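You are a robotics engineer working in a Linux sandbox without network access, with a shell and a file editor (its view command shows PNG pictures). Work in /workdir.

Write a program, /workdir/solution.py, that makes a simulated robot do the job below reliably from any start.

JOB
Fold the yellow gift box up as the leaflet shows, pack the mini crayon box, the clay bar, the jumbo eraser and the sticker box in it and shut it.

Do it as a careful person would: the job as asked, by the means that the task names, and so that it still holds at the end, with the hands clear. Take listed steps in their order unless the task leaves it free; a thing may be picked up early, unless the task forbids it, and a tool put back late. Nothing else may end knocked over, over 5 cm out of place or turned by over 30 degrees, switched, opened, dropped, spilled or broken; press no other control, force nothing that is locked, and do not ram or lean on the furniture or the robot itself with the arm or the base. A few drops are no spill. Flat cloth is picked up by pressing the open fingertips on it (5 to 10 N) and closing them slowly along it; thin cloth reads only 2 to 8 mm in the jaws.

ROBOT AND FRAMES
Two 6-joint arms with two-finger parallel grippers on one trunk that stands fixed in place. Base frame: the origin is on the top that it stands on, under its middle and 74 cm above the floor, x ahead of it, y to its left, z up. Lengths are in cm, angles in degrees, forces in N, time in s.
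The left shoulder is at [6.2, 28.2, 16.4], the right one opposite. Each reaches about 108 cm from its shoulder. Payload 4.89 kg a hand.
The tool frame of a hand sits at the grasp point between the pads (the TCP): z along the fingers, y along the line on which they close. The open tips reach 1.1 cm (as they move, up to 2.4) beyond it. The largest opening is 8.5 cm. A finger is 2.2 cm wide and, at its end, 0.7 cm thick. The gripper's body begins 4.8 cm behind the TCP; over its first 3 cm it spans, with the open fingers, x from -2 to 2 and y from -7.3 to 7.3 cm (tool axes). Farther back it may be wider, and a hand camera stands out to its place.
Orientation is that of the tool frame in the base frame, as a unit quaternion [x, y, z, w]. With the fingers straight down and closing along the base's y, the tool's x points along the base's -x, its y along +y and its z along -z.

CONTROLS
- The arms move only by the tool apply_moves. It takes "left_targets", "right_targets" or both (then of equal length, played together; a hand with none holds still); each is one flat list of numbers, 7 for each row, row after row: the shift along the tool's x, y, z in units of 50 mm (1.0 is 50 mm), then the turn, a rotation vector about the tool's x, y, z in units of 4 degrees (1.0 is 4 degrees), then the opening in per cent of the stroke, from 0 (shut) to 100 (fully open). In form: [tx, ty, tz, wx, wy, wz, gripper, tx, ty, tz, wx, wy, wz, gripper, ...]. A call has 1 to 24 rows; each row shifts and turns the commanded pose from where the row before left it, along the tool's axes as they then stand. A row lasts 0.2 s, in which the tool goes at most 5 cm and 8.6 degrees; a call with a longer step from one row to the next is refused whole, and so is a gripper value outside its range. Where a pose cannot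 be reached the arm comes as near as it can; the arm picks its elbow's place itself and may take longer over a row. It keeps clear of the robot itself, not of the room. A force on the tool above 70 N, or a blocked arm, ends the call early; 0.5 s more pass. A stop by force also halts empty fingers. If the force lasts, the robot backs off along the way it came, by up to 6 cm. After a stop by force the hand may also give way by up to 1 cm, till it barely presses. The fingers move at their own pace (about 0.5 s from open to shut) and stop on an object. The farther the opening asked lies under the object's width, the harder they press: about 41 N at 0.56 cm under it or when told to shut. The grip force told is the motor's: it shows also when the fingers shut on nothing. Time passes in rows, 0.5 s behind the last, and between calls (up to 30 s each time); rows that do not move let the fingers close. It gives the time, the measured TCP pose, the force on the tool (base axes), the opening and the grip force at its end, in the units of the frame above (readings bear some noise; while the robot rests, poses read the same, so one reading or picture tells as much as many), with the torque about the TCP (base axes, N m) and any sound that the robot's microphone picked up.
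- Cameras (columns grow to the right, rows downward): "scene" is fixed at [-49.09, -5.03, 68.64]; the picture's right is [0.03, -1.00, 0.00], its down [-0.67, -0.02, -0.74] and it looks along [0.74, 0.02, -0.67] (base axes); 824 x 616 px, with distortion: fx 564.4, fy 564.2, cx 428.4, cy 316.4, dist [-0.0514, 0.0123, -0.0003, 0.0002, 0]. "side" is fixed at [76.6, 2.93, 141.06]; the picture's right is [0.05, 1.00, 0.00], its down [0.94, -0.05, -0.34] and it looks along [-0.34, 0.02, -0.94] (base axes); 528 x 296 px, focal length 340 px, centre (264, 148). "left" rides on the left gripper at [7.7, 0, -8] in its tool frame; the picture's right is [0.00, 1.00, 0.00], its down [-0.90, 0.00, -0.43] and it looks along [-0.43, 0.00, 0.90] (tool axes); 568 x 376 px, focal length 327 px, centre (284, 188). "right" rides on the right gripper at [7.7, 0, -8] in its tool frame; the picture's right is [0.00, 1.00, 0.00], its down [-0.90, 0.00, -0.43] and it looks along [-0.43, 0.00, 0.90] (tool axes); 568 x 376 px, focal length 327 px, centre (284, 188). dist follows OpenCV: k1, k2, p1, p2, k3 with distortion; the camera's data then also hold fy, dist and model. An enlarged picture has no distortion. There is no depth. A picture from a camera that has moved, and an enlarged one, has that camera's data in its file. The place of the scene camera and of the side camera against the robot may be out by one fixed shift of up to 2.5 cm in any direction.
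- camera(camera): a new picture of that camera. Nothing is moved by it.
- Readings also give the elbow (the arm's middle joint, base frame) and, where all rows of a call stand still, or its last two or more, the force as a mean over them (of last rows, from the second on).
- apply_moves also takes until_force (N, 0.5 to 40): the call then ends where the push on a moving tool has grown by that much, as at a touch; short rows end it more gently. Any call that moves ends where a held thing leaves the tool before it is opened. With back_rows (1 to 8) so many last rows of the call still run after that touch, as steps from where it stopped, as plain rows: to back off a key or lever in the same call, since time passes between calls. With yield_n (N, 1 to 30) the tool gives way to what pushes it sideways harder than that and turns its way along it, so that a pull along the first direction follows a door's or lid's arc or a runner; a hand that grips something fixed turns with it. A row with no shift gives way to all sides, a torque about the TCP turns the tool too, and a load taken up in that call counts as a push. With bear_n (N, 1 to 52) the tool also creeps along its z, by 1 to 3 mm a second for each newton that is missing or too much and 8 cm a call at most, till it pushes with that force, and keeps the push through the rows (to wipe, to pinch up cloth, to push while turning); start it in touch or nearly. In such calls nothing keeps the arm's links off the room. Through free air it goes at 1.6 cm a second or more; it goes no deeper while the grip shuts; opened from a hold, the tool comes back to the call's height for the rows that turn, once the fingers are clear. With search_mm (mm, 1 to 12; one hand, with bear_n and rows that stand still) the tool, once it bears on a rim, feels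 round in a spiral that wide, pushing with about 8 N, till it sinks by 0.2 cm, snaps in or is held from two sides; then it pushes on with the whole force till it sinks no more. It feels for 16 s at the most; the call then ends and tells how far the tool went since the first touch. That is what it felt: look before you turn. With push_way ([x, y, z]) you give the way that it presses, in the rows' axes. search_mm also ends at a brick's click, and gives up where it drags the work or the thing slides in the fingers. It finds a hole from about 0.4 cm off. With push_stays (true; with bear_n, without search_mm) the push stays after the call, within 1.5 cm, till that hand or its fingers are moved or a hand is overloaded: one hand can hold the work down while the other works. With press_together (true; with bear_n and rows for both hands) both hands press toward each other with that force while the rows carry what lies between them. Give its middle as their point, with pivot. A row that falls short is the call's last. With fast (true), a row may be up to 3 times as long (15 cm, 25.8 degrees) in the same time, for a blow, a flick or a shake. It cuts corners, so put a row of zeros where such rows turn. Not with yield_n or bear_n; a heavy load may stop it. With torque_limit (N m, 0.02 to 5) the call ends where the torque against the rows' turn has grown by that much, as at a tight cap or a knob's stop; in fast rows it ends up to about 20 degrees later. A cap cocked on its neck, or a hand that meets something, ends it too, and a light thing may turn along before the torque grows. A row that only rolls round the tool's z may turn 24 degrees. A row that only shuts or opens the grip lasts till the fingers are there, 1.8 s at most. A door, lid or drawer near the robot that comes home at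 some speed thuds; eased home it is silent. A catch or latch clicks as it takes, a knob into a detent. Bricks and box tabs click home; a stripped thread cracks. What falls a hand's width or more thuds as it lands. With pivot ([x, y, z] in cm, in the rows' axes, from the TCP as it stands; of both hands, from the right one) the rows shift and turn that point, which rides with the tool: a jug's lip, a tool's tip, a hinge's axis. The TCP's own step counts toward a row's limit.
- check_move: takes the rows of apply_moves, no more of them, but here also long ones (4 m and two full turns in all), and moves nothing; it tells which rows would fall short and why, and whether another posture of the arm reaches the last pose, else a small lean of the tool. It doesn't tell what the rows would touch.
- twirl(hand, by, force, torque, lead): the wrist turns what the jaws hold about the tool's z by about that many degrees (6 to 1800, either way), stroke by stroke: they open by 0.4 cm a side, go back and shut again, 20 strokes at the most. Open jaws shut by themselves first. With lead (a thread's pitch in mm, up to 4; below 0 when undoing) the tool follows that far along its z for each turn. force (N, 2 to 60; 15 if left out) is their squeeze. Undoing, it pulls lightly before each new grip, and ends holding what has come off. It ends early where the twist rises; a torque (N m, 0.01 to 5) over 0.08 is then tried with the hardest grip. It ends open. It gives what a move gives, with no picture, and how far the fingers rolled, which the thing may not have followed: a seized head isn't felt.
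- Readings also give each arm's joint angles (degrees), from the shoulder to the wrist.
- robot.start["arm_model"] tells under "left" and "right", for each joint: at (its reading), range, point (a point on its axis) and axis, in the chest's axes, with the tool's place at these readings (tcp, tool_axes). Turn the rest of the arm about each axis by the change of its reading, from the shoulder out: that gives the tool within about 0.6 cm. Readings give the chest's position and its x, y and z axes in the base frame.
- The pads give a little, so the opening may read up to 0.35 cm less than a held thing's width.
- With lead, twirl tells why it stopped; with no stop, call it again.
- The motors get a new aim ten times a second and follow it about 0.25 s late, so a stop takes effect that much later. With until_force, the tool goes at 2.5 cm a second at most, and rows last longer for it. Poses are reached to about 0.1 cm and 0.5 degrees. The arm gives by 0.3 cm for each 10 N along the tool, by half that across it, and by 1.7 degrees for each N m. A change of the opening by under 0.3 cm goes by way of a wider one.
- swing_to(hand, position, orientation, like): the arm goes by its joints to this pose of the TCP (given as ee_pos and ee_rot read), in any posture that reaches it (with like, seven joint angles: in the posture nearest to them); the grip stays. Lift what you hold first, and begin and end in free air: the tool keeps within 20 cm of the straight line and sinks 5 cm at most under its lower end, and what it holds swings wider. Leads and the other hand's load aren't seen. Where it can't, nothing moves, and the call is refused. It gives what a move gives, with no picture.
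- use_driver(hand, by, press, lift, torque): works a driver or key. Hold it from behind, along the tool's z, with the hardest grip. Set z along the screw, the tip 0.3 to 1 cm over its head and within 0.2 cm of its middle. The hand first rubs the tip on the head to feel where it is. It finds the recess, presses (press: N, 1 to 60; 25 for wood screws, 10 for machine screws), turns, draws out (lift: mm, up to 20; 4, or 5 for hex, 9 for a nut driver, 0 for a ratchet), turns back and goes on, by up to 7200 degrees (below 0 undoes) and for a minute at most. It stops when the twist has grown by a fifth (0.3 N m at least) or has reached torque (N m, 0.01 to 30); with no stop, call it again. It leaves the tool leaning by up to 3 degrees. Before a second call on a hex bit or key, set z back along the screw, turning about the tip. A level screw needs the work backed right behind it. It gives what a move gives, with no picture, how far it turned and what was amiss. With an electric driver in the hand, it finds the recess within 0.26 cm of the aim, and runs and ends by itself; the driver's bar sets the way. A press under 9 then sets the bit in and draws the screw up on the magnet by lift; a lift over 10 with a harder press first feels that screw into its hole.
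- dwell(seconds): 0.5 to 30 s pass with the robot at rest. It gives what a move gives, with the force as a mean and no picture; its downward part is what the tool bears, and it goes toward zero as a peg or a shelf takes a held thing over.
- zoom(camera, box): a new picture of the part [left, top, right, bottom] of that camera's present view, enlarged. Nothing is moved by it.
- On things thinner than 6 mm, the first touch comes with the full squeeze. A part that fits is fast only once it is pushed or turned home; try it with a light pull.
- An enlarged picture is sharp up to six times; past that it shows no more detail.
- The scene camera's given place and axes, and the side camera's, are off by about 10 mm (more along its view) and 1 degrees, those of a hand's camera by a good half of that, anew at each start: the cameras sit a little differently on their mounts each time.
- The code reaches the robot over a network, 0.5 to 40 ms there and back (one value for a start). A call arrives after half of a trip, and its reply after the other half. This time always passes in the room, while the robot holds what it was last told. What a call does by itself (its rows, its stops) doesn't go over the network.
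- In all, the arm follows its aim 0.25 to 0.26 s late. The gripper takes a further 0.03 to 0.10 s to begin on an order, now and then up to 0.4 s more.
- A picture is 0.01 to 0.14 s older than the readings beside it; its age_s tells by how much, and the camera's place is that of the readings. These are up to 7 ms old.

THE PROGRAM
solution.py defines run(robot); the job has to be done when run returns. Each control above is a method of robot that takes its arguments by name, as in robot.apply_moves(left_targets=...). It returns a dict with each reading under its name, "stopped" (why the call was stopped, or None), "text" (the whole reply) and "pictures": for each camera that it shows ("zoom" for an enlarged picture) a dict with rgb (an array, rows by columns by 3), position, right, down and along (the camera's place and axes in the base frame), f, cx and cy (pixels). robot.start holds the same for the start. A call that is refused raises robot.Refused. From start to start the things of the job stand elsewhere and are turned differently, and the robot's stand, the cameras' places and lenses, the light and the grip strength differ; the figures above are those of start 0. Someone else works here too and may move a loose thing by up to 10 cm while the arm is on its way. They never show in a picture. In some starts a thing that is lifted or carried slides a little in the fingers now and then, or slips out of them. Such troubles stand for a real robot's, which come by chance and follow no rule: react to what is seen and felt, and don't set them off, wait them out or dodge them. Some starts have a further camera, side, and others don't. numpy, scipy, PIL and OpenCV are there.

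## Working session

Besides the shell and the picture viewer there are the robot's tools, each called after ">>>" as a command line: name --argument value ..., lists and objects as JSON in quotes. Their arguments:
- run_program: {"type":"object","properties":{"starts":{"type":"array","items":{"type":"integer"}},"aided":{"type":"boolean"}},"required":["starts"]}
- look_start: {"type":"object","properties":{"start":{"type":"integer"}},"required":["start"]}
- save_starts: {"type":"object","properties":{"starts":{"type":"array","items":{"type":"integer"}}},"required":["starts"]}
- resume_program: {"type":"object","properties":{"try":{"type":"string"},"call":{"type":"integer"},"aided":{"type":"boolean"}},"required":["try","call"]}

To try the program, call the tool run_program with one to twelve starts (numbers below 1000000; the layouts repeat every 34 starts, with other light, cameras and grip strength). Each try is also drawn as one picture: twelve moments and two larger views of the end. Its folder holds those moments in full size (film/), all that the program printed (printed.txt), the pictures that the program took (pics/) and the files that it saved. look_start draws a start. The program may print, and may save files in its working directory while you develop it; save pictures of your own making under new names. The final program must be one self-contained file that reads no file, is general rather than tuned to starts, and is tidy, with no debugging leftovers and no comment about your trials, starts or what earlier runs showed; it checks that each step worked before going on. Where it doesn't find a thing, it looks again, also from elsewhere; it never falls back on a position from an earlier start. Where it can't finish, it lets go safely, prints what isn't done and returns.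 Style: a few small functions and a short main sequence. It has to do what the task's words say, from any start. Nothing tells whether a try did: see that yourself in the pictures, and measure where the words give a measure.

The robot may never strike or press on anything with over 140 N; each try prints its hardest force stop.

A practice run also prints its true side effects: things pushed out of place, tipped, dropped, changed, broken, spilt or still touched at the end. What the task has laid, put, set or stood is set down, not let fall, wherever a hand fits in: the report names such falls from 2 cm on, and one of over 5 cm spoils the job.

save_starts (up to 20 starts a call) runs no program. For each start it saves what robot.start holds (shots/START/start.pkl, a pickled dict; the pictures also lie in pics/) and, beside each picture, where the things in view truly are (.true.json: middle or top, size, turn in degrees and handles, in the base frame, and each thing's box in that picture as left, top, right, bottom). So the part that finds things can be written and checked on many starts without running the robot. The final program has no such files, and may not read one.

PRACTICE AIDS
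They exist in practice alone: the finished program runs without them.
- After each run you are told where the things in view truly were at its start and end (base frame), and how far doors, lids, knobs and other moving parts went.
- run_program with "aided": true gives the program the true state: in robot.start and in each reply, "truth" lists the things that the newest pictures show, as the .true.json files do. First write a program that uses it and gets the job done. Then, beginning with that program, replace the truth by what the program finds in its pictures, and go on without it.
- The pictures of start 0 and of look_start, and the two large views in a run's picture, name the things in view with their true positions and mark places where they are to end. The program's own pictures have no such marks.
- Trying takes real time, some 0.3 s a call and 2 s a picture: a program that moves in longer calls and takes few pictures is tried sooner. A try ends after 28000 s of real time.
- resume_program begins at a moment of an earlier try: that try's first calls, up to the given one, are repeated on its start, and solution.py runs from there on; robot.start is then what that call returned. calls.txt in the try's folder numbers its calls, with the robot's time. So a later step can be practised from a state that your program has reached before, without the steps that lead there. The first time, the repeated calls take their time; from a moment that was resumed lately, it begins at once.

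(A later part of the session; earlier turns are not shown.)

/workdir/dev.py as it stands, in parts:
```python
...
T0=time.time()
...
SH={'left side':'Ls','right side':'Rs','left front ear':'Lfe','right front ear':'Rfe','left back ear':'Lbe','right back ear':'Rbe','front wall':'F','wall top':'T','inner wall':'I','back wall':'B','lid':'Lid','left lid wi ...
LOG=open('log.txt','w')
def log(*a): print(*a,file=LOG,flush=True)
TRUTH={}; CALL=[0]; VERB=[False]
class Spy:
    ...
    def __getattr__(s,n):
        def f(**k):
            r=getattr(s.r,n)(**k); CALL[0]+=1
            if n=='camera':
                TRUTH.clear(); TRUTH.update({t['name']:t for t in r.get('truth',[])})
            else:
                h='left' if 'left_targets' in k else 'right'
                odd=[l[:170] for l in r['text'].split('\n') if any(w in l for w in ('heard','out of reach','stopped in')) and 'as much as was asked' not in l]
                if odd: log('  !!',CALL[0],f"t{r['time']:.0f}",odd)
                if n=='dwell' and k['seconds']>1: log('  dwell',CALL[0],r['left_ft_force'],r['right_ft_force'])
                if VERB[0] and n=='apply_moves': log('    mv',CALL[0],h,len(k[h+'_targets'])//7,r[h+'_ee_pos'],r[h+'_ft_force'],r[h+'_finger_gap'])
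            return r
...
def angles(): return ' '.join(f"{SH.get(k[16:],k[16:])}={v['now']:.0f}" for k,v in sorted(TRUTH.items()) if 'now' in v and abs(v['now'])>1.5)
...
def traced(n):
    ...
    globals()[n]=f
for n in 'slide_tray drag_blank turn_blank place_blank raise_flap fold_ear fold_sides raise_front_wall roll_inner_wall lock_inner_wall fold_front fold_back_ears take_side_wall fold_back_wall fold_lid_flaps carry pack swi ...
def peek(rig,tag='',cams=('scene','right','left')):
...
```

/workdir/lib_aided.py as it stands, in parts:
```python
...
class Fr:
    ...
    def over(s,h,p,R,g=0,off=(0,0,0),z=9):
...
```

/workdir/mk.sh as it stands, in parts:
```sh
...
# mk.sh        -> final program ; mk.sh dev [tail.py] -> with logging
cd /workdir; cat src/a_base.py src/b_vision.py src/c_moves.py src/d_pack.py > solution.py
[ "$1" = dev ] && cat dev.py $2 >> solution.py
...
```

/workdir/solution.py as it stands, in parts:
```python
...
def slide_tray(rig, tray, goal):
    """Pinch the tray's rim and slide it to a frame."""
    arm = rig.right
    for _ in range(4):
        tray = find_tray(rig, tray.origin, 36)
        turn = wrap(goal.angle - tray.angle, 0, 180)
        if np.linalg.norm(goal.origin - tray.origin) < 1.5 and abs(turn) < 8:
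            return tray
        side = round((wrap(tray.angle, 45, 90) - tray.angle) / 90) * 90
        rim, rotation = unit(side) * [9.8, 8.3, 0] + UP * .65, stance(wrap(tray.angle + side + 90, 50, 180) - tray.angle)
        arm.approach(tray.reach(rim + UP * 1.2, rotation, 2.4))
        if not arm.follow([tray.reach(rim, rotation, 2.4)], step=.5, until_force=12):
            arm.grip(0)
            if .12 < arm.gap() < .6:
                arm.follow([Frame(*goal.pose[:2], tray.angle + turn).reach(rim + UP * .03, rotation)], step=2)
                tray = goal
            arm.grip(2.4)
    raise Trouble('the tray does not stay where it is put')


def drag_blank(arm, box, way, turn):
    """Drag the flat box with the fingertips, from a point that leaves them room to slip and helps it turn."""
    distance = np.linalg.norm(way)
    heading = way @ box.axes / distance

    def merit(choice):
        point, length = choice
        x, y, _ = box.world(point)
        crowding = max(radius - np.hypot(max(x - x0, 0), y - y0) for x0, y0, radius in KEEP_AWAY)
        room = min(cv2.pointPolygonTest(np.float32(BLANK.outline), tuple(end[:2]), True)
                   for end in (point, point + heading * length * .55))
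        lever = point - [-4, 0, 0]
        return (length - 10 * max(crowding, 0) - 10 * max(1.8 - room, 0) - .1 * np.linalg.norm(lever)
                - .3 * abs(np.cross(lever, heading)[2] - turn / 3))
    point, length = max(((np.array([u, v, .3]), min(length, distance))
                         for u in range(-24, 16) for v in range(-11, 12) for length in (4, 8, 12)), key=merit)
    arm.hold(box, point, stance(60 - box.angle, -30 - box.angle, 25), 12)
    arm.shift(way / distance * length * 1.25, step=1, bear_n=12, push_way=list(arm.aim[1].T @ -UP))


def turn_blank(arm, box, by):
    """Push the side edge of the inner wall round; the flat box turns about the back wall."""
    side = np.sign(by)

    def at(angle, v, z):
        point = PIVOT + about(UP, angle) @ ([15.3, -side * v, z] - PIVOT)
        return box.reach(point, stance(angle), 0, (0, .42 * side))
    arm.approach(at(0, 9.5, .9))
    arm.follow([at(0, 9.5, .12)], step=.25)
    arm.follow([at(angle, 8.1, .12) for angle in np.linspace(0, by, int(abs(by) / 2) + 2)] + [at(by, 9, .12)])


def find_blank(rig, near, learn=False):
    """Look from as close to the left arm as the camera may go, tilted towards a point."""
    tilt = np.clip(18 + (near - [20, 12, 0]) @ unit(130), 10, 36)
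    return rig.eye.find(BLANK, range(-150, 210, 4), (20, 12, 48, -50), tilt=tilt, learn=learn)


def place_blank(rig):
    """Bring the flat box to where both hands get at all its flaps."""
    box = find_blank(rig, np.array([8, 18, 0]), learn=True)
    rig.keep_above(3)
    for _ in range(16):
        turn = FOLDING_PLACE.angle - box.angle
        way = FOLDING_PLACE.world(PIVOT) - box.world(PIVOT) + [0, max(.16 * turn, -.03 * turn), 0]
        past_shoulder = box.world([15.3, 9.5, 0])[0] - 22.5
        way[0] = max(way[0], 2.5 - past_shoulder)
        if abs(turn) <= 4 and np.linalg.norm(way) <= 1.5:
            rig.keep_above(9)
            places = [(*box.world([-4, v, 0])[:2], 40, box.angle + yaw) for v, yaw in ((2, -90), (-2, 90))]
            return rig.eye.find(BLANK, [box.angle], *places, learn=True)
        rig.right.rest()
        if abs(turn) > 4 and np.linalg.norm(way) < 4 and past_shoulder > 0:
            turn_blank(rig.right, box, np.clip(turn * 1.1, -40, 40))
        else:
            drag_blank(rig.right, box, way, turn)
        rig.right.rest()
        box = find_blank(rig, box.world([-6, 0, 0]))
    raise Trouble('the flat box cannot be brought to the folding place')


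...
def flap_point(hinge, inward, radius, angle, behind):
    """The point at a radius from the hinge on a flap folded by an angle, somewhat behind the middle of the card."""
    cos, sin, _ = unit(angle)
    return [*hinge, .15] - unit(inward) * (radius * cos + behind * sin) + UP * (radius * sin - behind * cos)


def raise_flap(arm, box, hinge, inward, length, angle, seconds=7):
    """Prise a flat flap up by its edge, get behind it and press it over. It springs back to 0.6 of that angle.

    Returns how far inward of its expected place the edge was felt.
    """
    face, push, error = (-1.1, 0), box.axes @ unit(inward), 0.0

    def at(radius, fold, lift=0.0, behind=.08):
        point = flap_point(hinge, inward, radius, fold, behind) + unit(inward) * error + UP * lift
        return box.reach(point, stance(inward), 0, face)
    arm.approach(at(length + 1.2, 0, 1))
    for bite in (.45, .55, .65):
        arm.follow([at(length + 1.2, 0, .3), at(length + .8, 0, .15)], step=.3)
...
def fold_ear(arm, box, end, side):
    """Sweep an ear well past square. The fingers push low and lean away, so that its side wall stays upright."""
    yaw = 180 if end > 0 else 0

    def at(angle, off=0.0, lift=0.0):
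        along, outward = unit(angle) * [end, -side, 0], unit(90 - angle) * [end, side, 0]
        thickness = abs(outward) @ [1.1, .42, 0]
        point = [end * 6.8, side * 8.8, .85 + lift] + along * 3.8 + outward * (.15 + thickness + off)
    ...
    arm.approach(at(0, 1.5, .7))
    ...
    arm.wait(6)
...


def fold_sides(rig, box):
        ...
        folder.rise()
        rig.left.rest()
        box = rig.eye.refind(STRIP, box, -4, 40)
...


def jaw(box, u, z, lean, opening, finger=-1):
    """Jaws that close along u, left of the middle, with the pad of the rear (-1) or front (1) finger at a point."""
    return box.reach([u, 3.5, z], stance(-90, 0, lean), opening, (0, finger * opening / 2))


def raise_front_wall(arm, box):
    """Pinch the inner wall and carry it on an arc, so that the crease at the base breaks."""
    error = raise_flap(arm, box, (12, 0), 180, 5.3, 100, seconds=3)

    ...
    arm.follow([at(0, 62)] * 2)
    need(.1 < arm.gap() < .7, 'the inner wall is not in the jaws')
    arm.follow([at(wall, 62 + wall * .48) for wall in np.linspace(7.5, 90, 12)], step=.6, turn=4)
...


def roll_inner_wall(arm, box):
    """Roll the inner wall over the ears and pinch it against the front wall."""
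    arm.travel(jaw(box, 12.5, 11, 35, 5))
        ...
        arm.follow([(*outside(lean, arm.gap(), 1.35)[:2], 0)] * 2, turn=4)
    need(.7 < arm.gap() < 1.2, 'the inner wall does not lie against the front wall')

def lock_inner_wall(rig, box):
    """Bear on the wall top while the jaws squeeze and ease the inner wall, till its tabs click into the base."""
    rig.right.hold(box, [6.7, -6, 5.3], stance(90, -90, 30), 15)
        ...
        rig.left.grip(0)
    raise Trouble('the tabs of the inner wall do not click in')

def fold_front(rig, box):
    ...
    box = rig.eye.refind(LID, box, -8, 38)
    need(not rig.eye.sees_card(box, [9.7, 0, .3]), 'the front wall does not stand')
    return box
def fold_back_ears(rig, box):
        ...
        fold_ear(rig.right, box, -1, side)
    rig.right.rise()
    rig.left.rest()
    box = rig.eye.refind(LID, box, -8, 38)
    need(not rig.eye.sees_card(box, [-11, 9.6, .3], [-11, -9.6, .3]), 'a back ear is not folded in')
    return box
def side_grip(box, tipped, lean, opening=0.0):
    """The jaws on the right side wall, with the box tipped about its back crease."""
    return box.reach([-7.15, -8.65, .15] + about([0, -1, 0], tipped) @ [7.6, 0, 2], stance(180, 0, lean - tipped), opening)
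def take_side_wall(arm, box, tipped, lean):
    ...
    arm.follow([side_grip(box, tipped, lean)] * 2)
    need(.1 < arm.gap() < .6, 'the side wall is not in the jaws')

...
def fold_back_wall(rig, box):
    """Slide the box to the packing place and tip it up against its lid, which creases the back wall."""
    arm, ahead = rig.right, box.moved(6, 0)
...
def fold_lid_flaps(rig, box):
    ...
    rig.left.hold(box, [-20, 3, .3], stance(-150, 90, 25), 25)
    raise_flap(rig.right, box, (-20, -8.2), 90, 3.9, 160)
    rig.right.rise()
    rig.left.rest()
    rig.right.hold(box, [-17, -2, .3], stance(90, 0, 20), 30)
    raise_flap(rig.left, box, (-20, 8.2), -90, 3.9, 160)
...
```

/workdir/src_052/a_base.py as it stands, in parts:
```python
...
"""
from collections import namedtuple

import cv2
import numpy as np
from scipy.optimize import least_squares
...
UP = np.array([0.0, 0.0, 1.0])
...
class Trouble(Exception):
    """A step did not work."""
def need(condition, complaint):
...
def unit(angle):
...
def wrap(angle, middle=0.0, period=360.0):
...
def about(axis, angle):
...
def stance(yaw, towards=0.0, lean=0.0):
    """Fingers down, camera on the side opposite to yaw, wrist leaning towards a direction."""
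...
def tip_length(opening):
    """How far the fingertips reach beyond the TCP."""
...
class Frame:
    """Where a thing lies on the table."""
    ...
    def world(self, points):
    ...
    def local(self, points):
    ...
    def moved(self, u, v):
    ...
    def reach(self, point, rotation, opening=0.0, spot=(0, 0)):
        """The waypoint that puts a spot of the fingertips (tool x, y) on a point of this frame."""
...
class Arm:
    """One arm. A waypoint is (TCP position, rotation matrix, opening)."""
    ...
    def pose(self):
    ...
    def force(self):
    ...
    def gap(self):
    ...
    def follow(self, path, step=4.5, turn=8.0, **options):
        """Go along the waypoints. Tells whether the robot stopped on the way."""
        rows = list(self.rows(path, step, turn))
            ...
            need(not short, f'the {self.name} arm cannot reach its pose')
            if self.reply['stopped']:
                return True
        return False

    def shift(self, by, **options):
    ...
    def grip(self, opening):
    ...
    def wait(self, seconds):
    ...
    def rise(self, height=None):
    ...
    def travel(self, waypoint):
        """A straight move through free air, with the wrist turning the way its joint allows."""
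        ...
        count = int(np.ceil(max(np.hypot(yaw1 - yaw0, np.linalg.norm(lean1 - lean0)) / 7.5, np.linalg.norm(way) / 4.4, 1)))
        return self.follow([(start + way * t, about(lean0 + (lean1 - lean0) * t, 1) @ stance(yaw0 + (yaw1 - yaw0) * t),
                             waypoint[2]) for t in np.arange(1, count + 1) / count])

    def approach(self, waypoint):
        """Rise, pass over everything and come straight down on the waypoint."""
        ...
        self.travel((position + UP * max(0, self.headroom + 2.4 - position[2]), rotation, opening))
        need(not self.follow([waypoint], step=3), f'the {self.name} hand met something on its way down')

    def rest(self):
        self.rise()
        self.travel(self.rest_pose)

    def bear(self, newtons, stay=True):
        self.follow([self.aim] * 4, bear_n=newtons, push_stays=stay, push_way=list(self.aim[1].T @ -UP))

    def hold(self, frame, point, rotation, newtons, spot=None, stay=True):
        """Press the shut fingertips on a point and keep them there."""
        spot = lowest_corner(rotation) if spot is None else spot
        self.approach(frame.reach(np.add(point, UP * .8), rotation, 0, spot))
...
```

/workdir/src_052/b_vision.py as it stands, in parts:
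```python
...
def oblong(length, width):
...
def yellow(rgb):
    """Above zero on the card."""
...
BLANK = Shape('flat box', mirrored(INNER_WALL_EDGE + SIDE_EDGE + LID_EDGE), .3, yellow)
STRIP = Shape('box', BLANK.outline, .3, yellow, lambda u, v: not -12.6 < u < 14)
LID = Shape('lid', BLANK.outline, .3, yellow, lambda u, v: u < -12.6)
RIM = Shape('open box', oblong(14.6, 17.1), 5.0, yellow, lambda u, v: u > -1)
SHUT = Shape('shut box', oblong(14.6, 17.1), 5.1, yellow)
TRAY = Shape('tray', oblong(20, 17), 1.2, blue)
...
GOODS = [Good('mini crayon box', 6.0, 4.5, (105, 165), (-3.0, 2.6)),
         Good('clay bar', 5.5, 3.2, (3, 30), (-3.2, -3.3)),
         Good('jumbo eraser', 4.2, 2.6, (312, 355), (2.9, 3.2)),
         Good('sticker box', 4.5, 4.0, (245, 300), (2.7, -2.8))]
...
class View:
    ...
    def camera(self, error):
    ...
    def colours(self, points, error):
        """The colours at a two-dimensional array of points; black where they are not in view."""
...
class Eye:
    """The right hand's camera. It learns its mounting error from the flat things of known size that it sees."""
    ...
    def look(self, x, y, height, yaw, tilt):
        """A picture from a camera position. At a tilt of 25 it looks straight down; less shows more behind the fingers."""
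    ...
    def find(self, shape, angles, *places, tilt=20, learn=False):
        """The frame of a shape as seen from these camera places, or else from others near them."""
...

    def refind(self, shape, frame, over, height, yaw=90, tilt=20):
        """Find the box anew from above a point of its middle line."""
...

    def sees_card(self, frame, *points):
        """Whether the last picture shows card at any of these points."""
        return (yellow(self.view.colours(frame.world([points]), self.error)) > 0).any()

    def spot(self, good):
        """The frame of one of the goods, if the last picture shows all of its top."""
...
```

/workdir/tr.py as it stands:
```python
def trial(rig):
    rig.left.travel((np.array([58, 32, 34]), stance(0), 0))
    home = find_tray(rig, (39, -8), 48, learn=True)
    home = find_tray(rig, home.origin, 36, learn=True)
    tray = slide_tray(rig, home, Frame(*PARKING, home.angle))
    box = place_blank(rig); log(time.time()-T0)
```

```bash
cd /workdir && python - <<'E'
import re
p='src/a_base.py'; s=open(p).read()
s=s.replace("from collections import namedtuple\n","from collections import namedtuple\nfrom contextlib import suppress\nfrom functools import partial\n")
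s=s.replace('''        """Go along the waypoints. Tells whether the robot stopped on the way."""''','''        """Go along the waypoints. With until_force, tells whether the hand touched something."""''')
s=s.replace('''            if self.reply['stopped']:
                return True
''','''            if self.reply['stopped']:
                need('until_force' in options, f'the {self.name} hand was stopped ({self.reply["stopped"]})')
                return True
''')
s=s.replace('''        return self.follow([(start + way * t, about(lean0 + (lean1 - lean0) * t, 1) @ stance(yaw0 + (yaw1 - yaw0) * t),
                             waypoint[2]) for t in np.arange(1, count + 1) / count])
''','''        self.follow([(start + way * t, about(lean0 + (lean1 - lean0) * t, 1) @ stance(yaw0 + (yaw1 - yaw0) * t),
                      waypoint[2]) for t in np.arange(1, count + 1) / count])
''')
s=s.replace('''        need(not self.follow([waypoint], step=3), f'the {self.name} hand met something on its way down')

    def rest(self):
        self.rise()
        self.travel(self.rest_pose)
''','''        self.follow([waypoint], step=3)

    def rest(self):
        self.rise()
        if np.linalg.norm(self.aim[0] - self.rest_pose[0]) > 1:
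            self.travel(self.rest_pose)

    def let_go(self):
        if self.gap() > self.aim[2] + .15:
            self.grip(self.gap() + 2)
        self.rise()
''')
open(p,'w').write(s)

p='src/b_vision.py'; s=open(p).read()
old=s[s.index("    def refind("):s.index("    def spot(")]
new='''    def sees_card(self, frame, *points):
        """Whether the last picture shows card at any of these points."""
        return (yellow(self.view.colours(frame.world([points]), self.error)) > 0).any()

'''
s=s.replace(old,new); open(p,'w').write(s)
E
cat > src/c_moves.py <<'E'


# ---------------------------------------------------------------- making room

PARKING = (34, -25)
FOLDING_PLACE = Frame(30, 6, 25)
PACKING_PLACE = Frame(42, -1.5, -25)
FINISHING_PLACE = np.array([7, 19, 0])
LEFT_OUT_OF_THE_WAY = (np.array([58, 32, 34]), stance(0), 0)
PIVOT = np.array([-13, 0, 0])
KEEP_AWAY = [(0, 0, 14), (-3.4, 9.4, 14), (6.5, 28.2, 11.5), (6, 42, 16)]  # the camera post and the left arm: x, y, radius


class Rig:
    """Both arms, the eye, and where the box and the tray were last seen."""

    def __init__(self, robot):
        self.left = Arm(robot, 'left', -40, (np.array([42, 30, 20]), stance(-60), 0))
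        self.right = Arm(robot, 'right', 50, (np.array([40, -18, 20]), stance(60), 0))
        self.eye = Eye(self.right)
        self.box = self.tray = self.tray_home = self.last_look = None

    def keep_above(self, height):
        self.left.headroom = self.right.headroom = height

    def find_tray(self, near, height=36, learn=False):
        self.tray = self.eye.find(TRAY, range(0, 180, 4), (*near[:2], height, 75), learn=learn)

    def find_box(self, shape, over, height, yaw=90, tilt=20):
        """Clear the view and find the box anew from above a point of its middle line."""
        self.last_look = (shape, over, height, yaw, tilt)
        self.right.rise()
        self.left.rest()
        place = (*self.box.world([over, 0, 0])[:2], height, self.box.angle + yaw)
        self.box = self.eye.find(shape, self.box.angle + np.arange(-40, 41, 4), place, tilt=tilt)

    def find_open_box(self):
        self.find_box(RIM, 1, 32, 180, 14)

    def sees_card(self, *points):
        return self.eye.sees_card(self.box, *points)


def survey(rig):
    rig.left.travel(LEFT_OUT_OF_THE_WAY)
    rig.find_tray((39, -8), 48, learn=True)
    rig.find_tray(rig.tray.origin, learn=True)
    rig.tray_home = rig.tray


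def slide_tray(rig, goal):
    """Pinch the tray's rim and slide it to a frame."""
    rig.find_tray(rig.tray.origin)
    arm, tray = rig.right, rig.tray
    side = round((wrap(tray.angle, 45, 90) - tray.angle) / 90) * 90
    rim, rotation = unit(side) * [9.8, 8.3, 0] + UP * .65, stance(wrap(tray.angle + side + 90, 50, 180) - tray.angle)
    arm.approach(tray.reach(rim + UP * 1.2, rotation, 2.4))
    need(not arm.follow([tray.reach(rim, rotation, 2.4)], step=.5, until_force=12), 'a finger lands on the tray')
    arm.grip(0)
    need(.12 < arm.gap() < .6, 'the rim of the tray is not in the jaws')
    rig.tray = Frame(*goal.pose[:2], wrap(goal.angle, tray.angle, 180))
    arm.follow([rig.tray.reach(rim + UP * .03, rotation)], step=2)
    arm.grip(2.4)
    rig.find_tray(goal.origin)
    need(np.linalg.norm(goal.origin - rig.tray.origin) < 2 and abs(wrap(goal.angle - rig.tray.angle, 0, 180)) < 10,
         'the tray is not where it was put')


def park_tray(rig):
    slide_tray(rig, Frame(*PARKING, rig.tray_home.angle))


def drag_blank(arm, box, way, turn):
    """Drag the flat box with the fingertips, from a point that leaves them room to slip and helps it turn."""
    distance = np.linalg.norm(way)
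    heading = way @ box.axes / distance

    def merit(choice):
        point, length = choice
        x, y, _ = box.world(point)
        crowding = max(radius - np.hypot(max(x - x0, 0), y - y0) for x0, y0, radius in KEEP_AWAY)
        room = min(cv2.pointPolygonTest(np.float32(BLANK.outline), tuple(end[:2]), True)
                   for end in (point, point + heading * length * .55))
        lever = point - [-4, 0, 0]
        return (length - 10 * max(crowding, 0) - 10 * max(1.8 - room, 0) - .1 * np.linalg.norm(lever)
                - .3 * abs(np.cross(lever, heading)[2] - turn / 3))
    point, length = max(((np.array([u, v, .3]), min(length, distance))
                         for u in range(-24, 16) for v in range(-11, 12) for length in (4, 8, 12)), key=merit)
    arm.hold(box, point, stance(60 - box.angle, -30 - box.angle, 25), 12)
    arm.shift(way / distance * length * 1.25, step=1, bear_n=12, push_way=list(arm.aim[1].T @ -UP))


def turn_blank(arm, box, by):
    """Push the side edge of the inner wall round; the flat box turns about the back wall."""
    side = np.sign(by)

    def at(angle, v, z):
        point = PIVOT + about(UP, angle) @ ([15.3, -side * v, z] - PIVOT)
        return box.reach(point, stance(angle), 0, (0, .42 * side))
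    arm.approach(at(0, 9.5, .9))
    arm.follow([at(0, 9.5, .12)], step=.25)
    arm.follow([at(angle, 8.1, .12) for angle in np.linspace(0, by, int(abs(by) / 2) + 2)] + [at(by, 9, .12)])


def find_blank(rig, near, learn=False):
    """Look from as close to the left arm as the camera may go, tilted towards a point."""
    tilt = np.clip(18 + (near - [20, 12, 0]) @ unit(130), 10, 36)
    return rig.eye.find(BLANK, range(-150, 210, 4), (20, 12, 48, -50), tilt=tilt, learn=learn)


def place_blank(rig):
    """Bring the flat box to where both hands get at all its flaps."""
    rig.keep_above(3)
    box = find_blank(rig, np.array([8, 18, 0]), learn=True)
    for _ in range(10):
        turn = FOLDING_PLACE.angle - box.angle
        way = FOLDING_PLACE.world(PIVOT) - box.world(PIVOT) + [0, max(.16 * turn, -.03 * turn), 0]
        past_shoulder = box.world([15.3, 9.5, 0])[0] - 22.5
        way[0] = max(way[0], 2.5 - past_shoulder)
        if abs(turn) <= 4 and np.linalg.norm(way) <= 1.5:
            rig.keep_above(9)
            places = [(*box.world([-4, v, 0])[:2], 40, box.angle + yaw) for v, yaw in ((2, -90), (-2, 90))]
            rig.box = rig.eye.find(BLANK, [box.angle], *places, learn=True)
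            return
        rig.right.rest()
        if abs(turn) > 4 and np.linalg.norm(way) < 4 and past_shoulder > 0:
            turn_blank(rig.right, box, np.clip(turn * 1.1, -40, 40))
        else:
            drag_blank(rig.right, box, way, turn)
        rig.right.rest()
        box = find_blank(rig, box.world([-6, 0, 0]))
    raise Trouble('the flat box does not come to the folding place')


# ---------------------------------------------------------------- folding

def flap_point(hinge, inward, radius, angle, behind):
    """The point at a radius from the hinge on a flap folded by an angle, somewhat behind the middle of the card."""
    cos, sin, _ = unit(angle)
    return [*hinge, .15] - unit(inward) * (radius * cos + behind * sin) + UP * (radius * sin - behind * cos)


def raise_flap(arm, box, hinge, inward, length, angle, seconds=7):
    """Prise a flat flap up by its edge, get behind it and press it over. It springs back to 0.6 of that angle.

    Returns how far inward of its expected place the edge was felt.
    """
    face, push, error = (-1.1, 0), box.axes @ unit(inward), 0.0

    def at(radius, fold, lift=0.0, behind=.08):
        point = flap_point(hinge, inward, radius, fold, behind) + unit(inward) * error + UP * lift
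        return box.reach(point, stance(inward), 0, face)

    def meets_edge(depth):
        arm.follow([at(length - depth, 0)], step=.15)
        return -arm.force() @ push > 4
    arm.approach(at(length + 1.2, 0, 1))
    for bite, depths in ((.45, (.3, .6, .9)), (.55, (.3, .5)), (.65, (.3, .5))):
        arm.follow([at(length + 1.2, 0, .3), at(length + .8, 0, .15)], step=.3)
        arm.follow([at(length + .4, 0)], step=.2)
        if not any(meets_edge(depth) for depth in depths):
            break
        error += (arm.pose()[0] - at(length, 0)[0]) @ push
        arm.follow([at(length - bite, fold) for fold in (0, *np.linspace(3, 72, 13))])
        lifted = np.linalg.norm(arm.force()) > 4
        arm.follow([at(length + .5, 72), at(length + 1.2, 50), at(length + 1.2, 22)])
        if lifted:
            break
    arm.follow([at(length, fold, -1.1, .15) for fold in range(26, 78, 10)]
               + [at(length - 1.1, fold, 0, .15) for fold in np.linspace(84, angle, 8)])
    arm.wait(seconds)
    arm.follow([at(length - 1.1, fold, 0, .15) for fold in np.linspace(angle, 65, 5)])
    return error


def fold_side(rig, side):
    holder, folder = (rig.left, rig.right)[::-side]
    rig.right.rest()
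    holder.hold(rig.box, [0, -2 * side, .3], stance(180, 90, 25) if side < 0 else stance(0, -90, 20), 25)
    raise_flap(folder, rig.box, (-.5, side * 8.65), -90 * side, 4.75, 137)
    rig.find_box(STRIP, -4, 40)
    need(not rig.sees_card([9.5, side * 11.9, .3]), 'the side wall does not stand')


def fold_ear(arm, box, end, side):
    """Sweep an ear well past square. The fingers push low and lean away, so that its side wall stays upright."""
    yaw = 180 if end > 0 else 0

    def at(angle, off=0.0, lift=0.0):
        along, outward = unit(angle) * [end, -side, 0], unit(90 - angle) * [end, side, 0]
        thickness = abs(outward) @ [1.1, .42, 0]
        point = [end * 6.8, side * 8.8, .85 + lift] + along * 3.8 + outward * (.15 + thickness + off)
        return box.reach(point, stance(yaw, np.degrees(np.arctan2(outward[1], outward[0])), 13))
    arm.approach(at(0, 1.5, .7))
    arm.follow([at(0, 1)], step=.5)
    arm.follow([at(angle) for angle in np.linspace(0, 150, 16)])
    arm.wait(6)
    arm.follow([at(angle) for angle in np.linspace(150, 70, 6)])


def hold_base(rig):
    rig.right.hold(rig.box, [-4.5, 0, .3], stance(90, 180, 30), 25)


def fold_front_ears(rig):
    hold_base(rig)
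    for side in (1, -1):
        fold_ear(rig.left, rig.box, 1, side)
    rig.find_box(LID, -8, 38)
    need(not rig.sees_card([12.4, 10.1, .3], [12.4, -10.1, .3]), 'a front ear is not folded in')


def raise_front_wall(rig):
    """Pinch the inner wall and carry it on an arc, so that the crease at the base breaks."""
    arm, box = rig.left, rig.box
    hold_base(rig)
    error = raise_flap(arm, box, (12, 0), 180, 5.3, 100, seconds=3)

    def at(wall, inner, along=2.7, opening=0.0):
        u, z, _ = [7.15 - error, .15, 0] + unit(wall) * 4.8 + unit(inner) * along
        return box.reach([u, 0, z], stance(-90, 0, 90 - inner), opening)
    arm.rise(8)
    arm.travel(at(0, 62, 8, 3.6))
    arm.follow([at(0, 62, opening=3.6)], step=1.5)
    arm.follow([at(0, 62)] * 2)
    need(.1 < arm.gap() < .7, 'the inner wall is not in the jaws')
    arm.follow([at(wall, 62 + wall * .48) for wall in np.linspace(7.5, 90, 12)], step=.6, turn=4)
    arm.wait(5)
    arm.follow([at(wall, 105) for wall in (80, 70, 60)])
    arm.grip(3.6)
    arm.follow([at(60, 105, 7, 3.6)])
    rig.find_box(LID, -8, 38)
    need(not rig.sees_card([16.5, 0, .3]), 'the front wall is not up')


def jaw(box, u, z, lean, opening, finger=-1):
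    """Jaws that close along u, left of the middle, with the pad of the rear (-1) or front (1) finger at a point."""
    return box.reach([u, 3.5, z], stance(-90, 0, lean), opening, (0, finger * opening / 2))


def roll_inner_wall(arm, box):
    """Roll the inner wall over the ears and pinch it against the front wall."""
    arm.travel(jaw(box, 12.5, 11, 35, 5))
    arm.follow([jaw(box, u, z, lean, 5) for u, z, lean in (
        (11.5, 6.8, 35), (8, 7.2, 35), (5.5, 7.2, 35), (3.8, 6.7, 35), (3.3, 5.2, 30),
        (3.7, 3.3, 20), (4.4, 2.2, 10), (4.5, 1.4, 3))], step=.5, turn=3)

    def outside(lean, width, z):
        return jaw(box, 7.3 - 3.5 * np.sin(np.radians(lean)), z, lean, width, 1)
    arm.follow([outside(0, 3.2, 1.2), outside(-12, 3.6, 1.25)], step=.5, turn=4)
    arm.follow([(*outside(-12, 2.8, 1.25)[:2], 0)] * 3)
    for lean in (-8, -4, 0):
        arm.follow([(*outside(lean, arm.gap(), 1.35)[:2], 0)] * 2, turn=4)
    need(.7 < arm.gap() < 1.2, 'the inner wall does not lie against the front wall')


def lock_inner_wall(rig):
    """Bear on the wall top while the jaws squeeze and ease the inner wall, till its tabs click into the base."""
    hold_base(rig)
    roll_inner_wall(rig.left, rig.box)
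    rig.right.hold(rig.box, [6.7, -6, 5.3], stance(90, -90, 30), 15)
    for squeezes in range(8):
        rig.left.grip(1.25)
        if 'click' in rig.left.heard + rig.right.heard:
            break
        rig.right.bear(15 + squeezes % 3 * 6)
        rig.left.grip(0)
    else:
        raise Trouble('the tabs of the inner wall do not click in')
    rig.right.bear(30)
    rig.left.grip(2.6)
    rig.find_box(LID, -8, 38)
    need(not rig.sees_card([10.6, 0, .3]), 'the front wall does not stand')


def fold_back_ears(rig):
    rig.right.rest()
    rig.left.hold(rig.box, [6.85, 0, 5.05], stance(180, 0, 20), 25)
    for side in (-1, 1):
        fold_ear(rig.right, rig.box, -1, side)
    rig.find_box(LID, -1, 38)
    need(not rig.sees_card([-11.6, 9.7, .3], [-11.6, -9.7, .3]), 'a back ear is not folded in')


def side_grip(box, tipped, lean, opening=0.0):
    """The jaws on the right side wall, with the box tipped about its back crease."""
    return box.reach([-7.15, -8.65, .15] + about([0, -1, 0], tipped) @ [7.6, 0, 2], stance(180, 0, lean - tipped), opening)


def take_side_wall(arm, box, tipped, lean):
    position, rotation, opening = side_grip(box, tipped, lean, 3.4)
    arm.rise()
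    arm.travel((position - rotation[:, 2] * 9, rotation, opening))
    arm.follow([(position, rotation, opening)], step=2)
    arm.follow([side_grip(box, tipped, lean)] * 2)
    need(.1 < arm.gap() < .6, 'the side wall is not in the jaws')


def leave_side_wall(arm):
    arm.grip(3.4)
    arm.shift(arm.aim[1][:, 2] * -9)


def hold_lid(rig):
    rig.left.hold(rig.box, [-20, 3, .3], stance(-150, 90, 25), 25)


def fold_back_wall(rig):
    """Slide the box to the packing place and tip it up against its lid, which creases the back wall."""
    arm, ahead = rig.right, rig.box.moved(6, 0)
    take_side_wall(arm, rig.box, 0, 30)
    rig.box = box = PACKING_PLACE
    arm.follow([side_grip(Frame(*pose), 0, 30) for pose in np.linspace(ahead.pose, box.pose, 12)], step=2)
    hold_lid(rig)
    arm.follow([side_grip(box, tipped, 30) for tipped in np.linspace(5, 90, 18)])
    arm.wait(6)
    arm.follow([side_grip(box, tipped, 30) for tipped in np.linspace(85, 50, 8)])
    leave_side_wall(arm)
    rig.keep_above(17)
    rig.find_box(LID, -16, 40)
    need(rig.sees_card([-.5, -8, 12]), 'the back wall is not creased')


def fold_right_lid_flap(rig):
    rig.right.rest()
    hold_lid(rig)
    raise_flap(rig.right, rig.box, (-20, -8.2), 90, 3.9, 160)
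    rig.right.rise()
    rig.left.rest()
    look_at_lid(rig)
    need(not rig.sees_card([-20, -10.6, .3]), 'the flap does not stand')


def fold_left_lid_flap(rig):
    rig.right.hold(rig.box, [-17, -2, .3], stance(90, 0, 20), 30)
    raise_flap(rig.left, rig.box, (-20, 8.2), -90, 3.9, 160)
    look_at_lid(rig)
    need(not rig.sees_card([-20, 10.6, .3]), 'the flap does not stand')


def fold_tuck(rig):
    """The tuck stays short of square, for its spring holds the lid shut."""
    rig.right.hold(rig.box, [-17, -2, .3], stance(90, 0, 20), 30)
    raise_flap(rig.left, rig.box, (-25.2, 2), 0, 3.9, 108)
    look_at_lid(rig)
    need(not rig.sees_card([-28.5, 0, .3]), 'the tuck does not stand')


def look_at_lid(rig):
    rig.left.rest()
    rig.eye.look(*rig.box.world([-22, 0, 0])[:2], 40, rig.box.angle, 12)


def tip_back(rig):
    take_side_wall(rig.right, rig.box, 41, 41)
    rig.right.follow([side_grip(rig.box, tipped, 30 + tipped * 11 / 41) for tipped in np.linspace(41, 0, 8)])
    leave_side_wall(rig.right)
    rig.find_open_box()
E
sed -i 's/^    raise_flap(rig.right, rig.box, (-20, -8.2), 90, 3.9, 160)\n    rig.right.rise()//' src/c_moves.py
python - <<'E'
p='/workdir/src/c_moves.py'; s=open(p).read()
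s=s.replace("""3.9, 160)
    rig.right.rise()
    rig.left.rest()
    look_at_lid""","""3.9, 160)
    look_at_lid""")
la='''def look_at_lid(rig):
    rig.left.rest()
    rig.eye.look(*rig.box.world([-22, 0, 0])[:2], 40, rig.box.angle, 12)


'''
s=s.replace(la,'').replace("def fold_right_lid_flap",la.replace("    rig.left.rest()","    rig.right.rise()\n    rig.left.rest()")+"def fold_right_lid_flap")
open(p,'w').write(s)
E
cat > src/d_pack.py <<'E'


# ---------------------------------------------------------------- packing

def find_good(rig, good, *frames):
    """Look for one of the goods over each of these frames, from several sides because the wrappers gleam."""
    for aside in ([0, 0, 0], [6, 0, 0], [0, 6, 0], [0, -6, 0], [-4, 3, 0]):
        for frame in frames:
            rig.eye.look(*(frame.origin + aside)[:2], 34, 120, 14)
            found = rig.eye.spot(good)
            if found:
                return found
    raise Trouble(f'the {good.name} is not to be seen')


def lies_inside(good, frame, box):
    """Whether it lies clear of where the flaps of the lid come down."""
    corners = box.local(frame.world(np.c_[oblong(good.length, good.width), np.zeros(4)]))[:, :2]
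    return (corners > [-7.3, -7.6]).all() and (corners < [5.8, 7.6]).all()


def carry(arm, good, frame, box):
    """Take one of the goods by its long sides and set it down in the box."""
    grasp, rotation, _ = frame.reach([0, 0, .8], stance(wrap(frame.angle, 75, 180) - frame.angle), good.width)
    arm.approach((grasp + UP * 3, rotation, good.width + 2.2))
    need(not arm.shift(UP * -3, step=1, until_force=6), f'a finger lands beside the {good.name} on something')
    arm.grip(good.width - .7)
    need(abs(arm.gap() - good.width) < .6, f'the {good.name} is not in the jaws')
    goal, rotation, _ = box.reach([*good.place, .7], stance(180), good.width)
    try:
        arm.shift(UP * 5.8, step=2)
        arm.travel((goal + UP * 5.9, rotation, good.width - .7))
    finally:
        if arm.gap() > good.width - .5:
            arm.shift(UP * -6.4, step=.5, until_force=3)
        arm.grip(good.width + 1)


def pack(rig, good):
    carry(rig.right, good, find_good(rig, good, rig.tray, rig.box), rig.box)
    rig.find_open_box()
    frame = rig.eye.spot(good) or find_good(rig, good, rig.box, rig.tray)
    need(lies_inside(good, frame, rig.box), f'the {good.name} does not lie in its place')


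# ---------------------------------------------------------------- shutting

def lid_point(wall, lid, along, behind=.15):
    """The point (u, z) at a distance along the lid, for given folds of the back wall and the lid."""
    return (flap_point((-7.15, 0), 0, 4.85, wall, 0) + flap_point((0, 0), 0, along, wall + lid, behind) - UP * .15)[::2]


def swing_lid(arm, box):
    """Bring the lid over with the rear finger while the front finger steers the tuck in behind the front wall."""
    span = 3.5

    def at(point, lean, opening):
        return jaw(box, *point, lean, opening)

    def behind_edge(angle):
        bend = (angle - 40) / 10
        return lid_point(angle - bend, bend, 13.2) + [-.3, -1.6]

    def on_tuck(lid, tuck):
        ahead, below, _ = about(UP, tuck) @ [2.3, -.15, 0] + [0, .15, 0]
        back = np.sqrt(span ** 2 - below ** 2)
        return at(lid_point(90, lid, 13.2 + ahead - back), np.degrees(np.arctan2(below, back)) - 90 + lid, span)
    arm.rise()
    arm.travel(at(behind_edge(40) + [-2, 9], -15, 0))
    arm.follow([at(behind_edge(40) + [-2, 0], -15, 0)], step=3)
    arm.follow([at(behind_edge(angle), -3 - angle * .3, 0) for angle in np.linspace(40, 90, 8)]
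               + [at(lid_point(90, lid, 11.3, .4), -35, 0) for lid in (12, 24, 36, 46)])
    arm.follow([at(lid_point(90, 54, 11.3), -36, opening) for opening in np.linspace(0, span, 7)])
    arm.follow([on_tuck(lid, tuck) for lid, tuck in (
        (54, 45), (54, 60), (55, 75), (56, 90), (58, 103), (62, 110), (70, 110), (73, 107), (76, 103))], step=.6, turn=4)
    arm.follow([at(lid_point(90, lid, 10.3), lean, span) for lid, lean in ((77, 10), (82, -10), (90, -10))], step=.6, turn=4)


def shut(rig):
    """Shut the lid, then sight across it from the side to see that it stays down."""
    rig.right.hold(rig.box, [6.4, -5.5, 5.05], about([1, 0, 0], 15) @ stance(180, 0, 22), 18, spot=(-1.1, 0))
    swing_lid(rig.left, rig.box)
    rig.left.wait(8)
    rig.find_box(SHUT, 0, 36, 180, 14)
    rig.eye.look(*rig.box.world([-3, -17, 0])[:2], 24, rig.box.angle + 90, -25)
    need(not rig.sees_card([5.5, 8.2, 6.2]), 'the lid does not stay shut')


def push_aside(rig):
    """Push the shut box back with open fingers till the tray's own place is free."""
    box, home = rig.box, rig.tray_home
    way = FINISHING_PLACE - box.origin
    stops = [box.origin + way * part for part in np.linspace(0, 1, 20)]
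    stop = next((stop for stop in stops[10:] if np.linalg.norm(stop - home.origin) > 26), stops[-1])
    heading = np.degrees(np.arctan2(-way[1], -way[0]))

    def at(frame, u):
        return frame.reach([u, 0, 2], stance(180, 0, 15), 7.5, (-1.1, 0))
    rig.right.approach(at(box, 9))
    rig.right.follow([at(box, 7.4), at(Frame(*stops[4][:2], heading), 7.4), at(Frame(*stop[:2], heading), 7.4),
                      at(Frame(*stop[:2], heading), 12)], step=1.5)
    rig.eye.look(*home.origin[:2], 36, 75, 20)
    need(not rig.eye.sees_card(home, *np.c_[oblong(16, 13), np.zeros(4)]), 'the box is in the way of the tray')


def return_tray(rig):
    slide_tray(rig, rig.tray_home)


# ---------------------------------------------------------------- the job

STEPS = [('find the tray', survey),
         ('slide the tray aside', park_tray),
         ('lay out the flat box', place_blank),
         ('raise the right side wall', partial(fold_side, side=-1)),
         ('raise the left side wall', partial(fold_side, side=1)),
         ('fold in the front ears', fold_front_ears),
         ('raise the front wall', raise_front_wall),
         ('lock the inner wall', lock_inner_wall),
         ('fold in the back ears', fold_back_ears),
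         ('crease the back wall', fold_back_wall),
         ('fold the right flap of the lid', fold_right_lid_flap),
         ('fold the left flap of the lid', fold_left_lid_flap),
         ('fold the tuck', fold_tuck),
         ('tip the box back', tip_back),
         *[(f'pack the {good.name}', partial(pack, good=good)) for good in GOODS],
         ('shut the lid', shut),
         ('push the box aside', push_aside),
         ('slide the tray back', return_tray)]


def attempt(rig, step, errors):
    """Do a step. If it fails, let go, find the box anew and try again. Tells whether it worked."""
    for _ in range(4):
        try:
            step(rig)
            return True
        except errors as error:
            print(f'Trouble: {error}.')
        for arm in (rig.left, rig.right):
            with suppress(*errors):
                arm.let_go()
        if rig.last_look:
            with suppress(*errors):
                rig.find_box(*rig.last_look)
    return False


def run(robot):
    rig, errors = Rig(robot), (Trouble, robot.Refused)
    for index, (_, step) in enumerate(STEPS):
        if not attempt(rig, step, errors):
            print('Not done: ' + ', '.join(name for name, _ in STEPS[index:]) + '.')
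            break
    else:
        print('The box is folded, packed and shut.')
    for arm in (rig.left, rig.right):
        with suppress(*errors):
            arm.rest()
E
python - <<'E'
p='/workdir/dev.py'; s=open(p).read()
s=s.replace("LOG=open('log.txt','w')","LOG=open('log.txt','w'); MV=open('moves.txt','w')")
s=s.replace("""                if VERB[0]""","""                if n=='apply_moves':
                    R_=Rotation.from_quat(r[h+'_ee_rot']).as_matrix(); b=RIG[0].box if RIG else None; tp=np.array(r[h+'_ee_pos'])+R_[:,2]*tip_length(r[h+'_finger_gap']); F=np.array(r[h+'_ft_force'])
                    print(CALL[0],f"t{r['time']:.0f}",h[0],len(k[h+'_targets'])//7,'tip',b.local(tp) if b else tp,'F',(F@b.axes if b else F).round(1),'gap',r[h+'_finger_gap'],r['stopped'] or '',file=MV,flush=True)
                if VERB[0]""")
s=s.replace("TRUTH={};","RIG=[]; TRUTH={};")
i=s.index("for n in 'slide_tray"); 
s=s[:i]+'''for n in 'drag_blank turn_blank raise_flap fold_ear roll_inner_wall take_side_wall swing_lid'.split(): traced(n)
_sees=Eye.sees_card
def sees_(s,fr,*pts):
    c=s.view.colours(fr.world([pts]),s.error); log(' sees',yellow(c)[0],'HIDDEN' if (c.max(-1)<25).any() else '',angles()); return _sees(s,fr,*pts)
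Eye.sees_card=sees_
def peek(rig,tag='',cams=('scene','right','left')):
    T={}
    for c in cams: rig.right.robot.camera(camera=c); T.update(TRUTH)
    TRUTH.update(T); t=T.get('yellow gift box',{}); log('##',tag,t.get('centre'),t.get('yaw',90)-90,t.get('tilt'),angles())
def state(rig):
    p=lambda f:f and f.pose.round(2).tolist()
    return dict(box=p(rig.box),tray=p(rig.tray),home=p(rig.tray_home),error=rig.eye.error.round(4).tolist(),room=rig.left.headroom,heard=rig.left.heard+rig.right.heard)
def restore(rig,st):
    f=lambda p:p and Frame(*p)
    rig.box,rig.tray,rig.tray_home=f(st['box']),f(st['tray']),f(st['home']); rig.eye.error=np.array(st['error']); rig.keep_above(st['room']); rig.left.heard=st['heard']
    for a in (rig.left,rig.right):
        if a.gap()<.3: a.aim=(*a.aim[:2],0)
STF=open('states.txt','w'); RESUME={}; STOP=[None]
def wrapstep(name,step):
    def f(rig):
        RIG[:]=[rig]
        if RESUME: CALL[0]=RESUME['call']; restore(rig,RESUME); RESUME.clear()
        if name==STOP[0]: raise SystemExit
        log('*',name,'@',CALL[0],f'{time.time()-T0:.0f}s'); print('*',name,file=MV); print(json.dumps(dict(state(rig),step=name,call=CALL[0])),file=STF,flush=True)
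        try: step(rig)
        except Exception:
            log('FAIL',[f'{f.name}:{f.lineno}' for f in traceback.extract_tb(sys.exc_info()[2]) if f.name!='f'],repr(sys.exc_info()[1])); peek(rig,'fail'); raise
    return f
_run=run
def run(robot):
    try:
        if 'trial' in globals():
            rig=Rig(Spy(robot)); RIG[:]=[rig]; trial(rig); raise SystemExit
        names=[n for n,_ in STEPS]
        STEPS[:]=[(n,wrapstep(n,f)) for n,f in STEPS][names.index(RESUME['step']) if RESUME else 0:]
        _run(Spy(robot))
    except SystemExit: print('partial trial ended')
'''
open(p,'w').write(s)
E
cat > res.sh <<'E'
#!/bin/bash
# res.sh RUN 'step name' ['stop step'] : build a dev program that resumes at that step; prints the call number
cd /workdir; L=$(grep -h "\"step\": \"$2" runs/$1_start*/states.txt | head -1)
echo "RESUME.update(json.loads('''$L'''))" > tr.py; [ -n "$3" ] && echo "STOP[0]='$3'" >> tr.py
./mk.sh dev tr.py; ls -d runs/$1_start*; echo $L | grep -o '"call.*'
E
chmod +x res.sh
./mk.sh dev; python -m pyflakes solution.py 2>/dev/null | head
```

```text
(no output)
```

>>> run_program --starts '[24]' --aided true

```text
start 24: the program ran to its end; ended at 716 s after 409 calls; force stops 1, the hardest at 75 N; side effects: kit tray was pushed out of place; picture: runs/053_start24/film.png
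truly, at the start (base frame, cm): yellow gift box middle [2.2, 22.9, 0.2], turned 140.0 degrees; mini crayon box middle [25.7, -3.9, 1.3], turned 80.0 degrees; yellow gift box inside top [2.1, 22.8, 0.3], turned 140.0 degrees; clay bar middle [27.3, 5.0, 1.3], turned 80.0 degrees; jumbo eraser middle [33.3, -5.1, 1.2], turned 80.0 degrees; sticker box middle [34.9, 3.7, 1.3], turned 80.0 degrees; blue goods tray middle [30.1, 0.0, 0.6], turned 80.0 degrees; yellow gift box left front ear middle [16.9, 23.4, 0.2], turned to -0.0 degrees (shut 90.0, open 0.0); yellow gift box left side middle [10.7, 15.9, 0.2], turned to 0.0 degrees (shut 90.0, open 0.0); yellow gift box left back ear middle [4.6, 8.6, 0.2], turned to 0.0 degrees (shut 90.0, open 0.0)
truly, at the end (base frame, cm): yellow gift box middle [42.8, -1.9, 0.2], turned 65.0 degrees; mini crayon box middle [30.5, -28.9, 1.3], turned 81.0 degrees; yellow gift box inside top [42.7, -1.8, 0.3], turned 65.0 degrees; clay bar middle [31.9, -20.0, 1.3], turned 81.0 degrees; jumbo eraser middle [38.1, -30.1, 1.2], turned 81.0 degrees; sticker box middle [39.5, -21.3, 1.3], turned 81.0 degrees; yellow gift box left side middle [39.1, -9.7, 2.6], turned to 89.6 degrees (shut 90.0, open 0.0); yellow gift box left front ear middle [46.6, -10.0, 2.6], turned to 89.6 degrees (shut 90.0, open 0.0); blue goods tray middle [34.9, -25.1, 0.6], turned 81.0 degrees; yellow gift box wall top middle [49.0, -4.8, 5.0], turned to 83.1 degrees (shut 90.0, open 0.0); yellow gift box left back ear middle [34.1, -4.3, 2.6], turned to 90.1 degrees (shut 90.0, open 0.0); yellow gift box right lid wing middle [32.2, 12.2, 8.5], turned to 93.5 degrees (shut 90.0, open 0.0); yellow gift box inner wall middle [48.7, -4.6, 2.7], turned to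 96.0 degrees (shut 90.0, open 0.0); yellow gift box front wall middle [49.3, -4.9, 2.6], turned to 89.4 degrees (shut 90.0, open 0.0); yellow gift box left lid wing middle [25.2, -2.5, 8.5], turned to 91.8 degrees (shut 90.0, open 0.0); yellow gift box back wall middle [34.6, 2.1, 1.6], turned to 35.8 degrees (shut 90.0, open 0.0)
truly, parts that move: yellow gift box left front ear turns from 90 (shut) to 0 (open) degrees: -0 at the start, -0.7 to 151.3 on the way, 89.6 at the end; yellow gift box left side turns from 90 (shut) to 0 (open) degrees: 0 at the start, 0 to 134.6 on the way, 89.6 at the end; yellow gift box left back ear turns from 90 (shut) to 0 (open) degrees: 0 at the start, -0.7 to 156.8 on the way, 90.1 at the end; yellow gift box left lid wing turns from 90 (shut) to 0 (open) degrees: 0 at the start, 0 to 155.2 on the way, 91.8 at the end; yellow gift box front wall turns from 90 (shut) to 0 (open) degrees: -0 at the start, -0.7 to 95.8 on the way, 89.4 at the end; yellow gift box wall top turns from 90 (shut) to 0 (open) degrees: -0 at the start, -1.9 to 83.4 on the way, 83.1 at the end; yellow gift box inner wall turns from 90 (shut) to 0 (open) degrees: 0 at the start, -6.3 to 120.4 on the way, 96 at the end; yellow gift box back wall turns from 90 (shut) to 0 (open) degrees: -0 at the start, -1.4 to 42.2 on the way, 35.8 at the end
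Trouble: the left hand was stopped (stopped in row 13 (left hand): the force on the tool passed its limit at 75 N (the readings are from after the stop); the commanded pose is now the measured one).
Trouble: the side wall is not in the jaws.
Trouble: the side wall is not in the jaws.
Trouble: the side wall is not in the jaws.
Trouble: the side wall is not in the jaws.
Not done: tip the box back, pack the mini crayon box, pack the clay bar, pack the jumbo eraser, pack the sticker box, shut the lid, push the box aside, slide the tray back.
```

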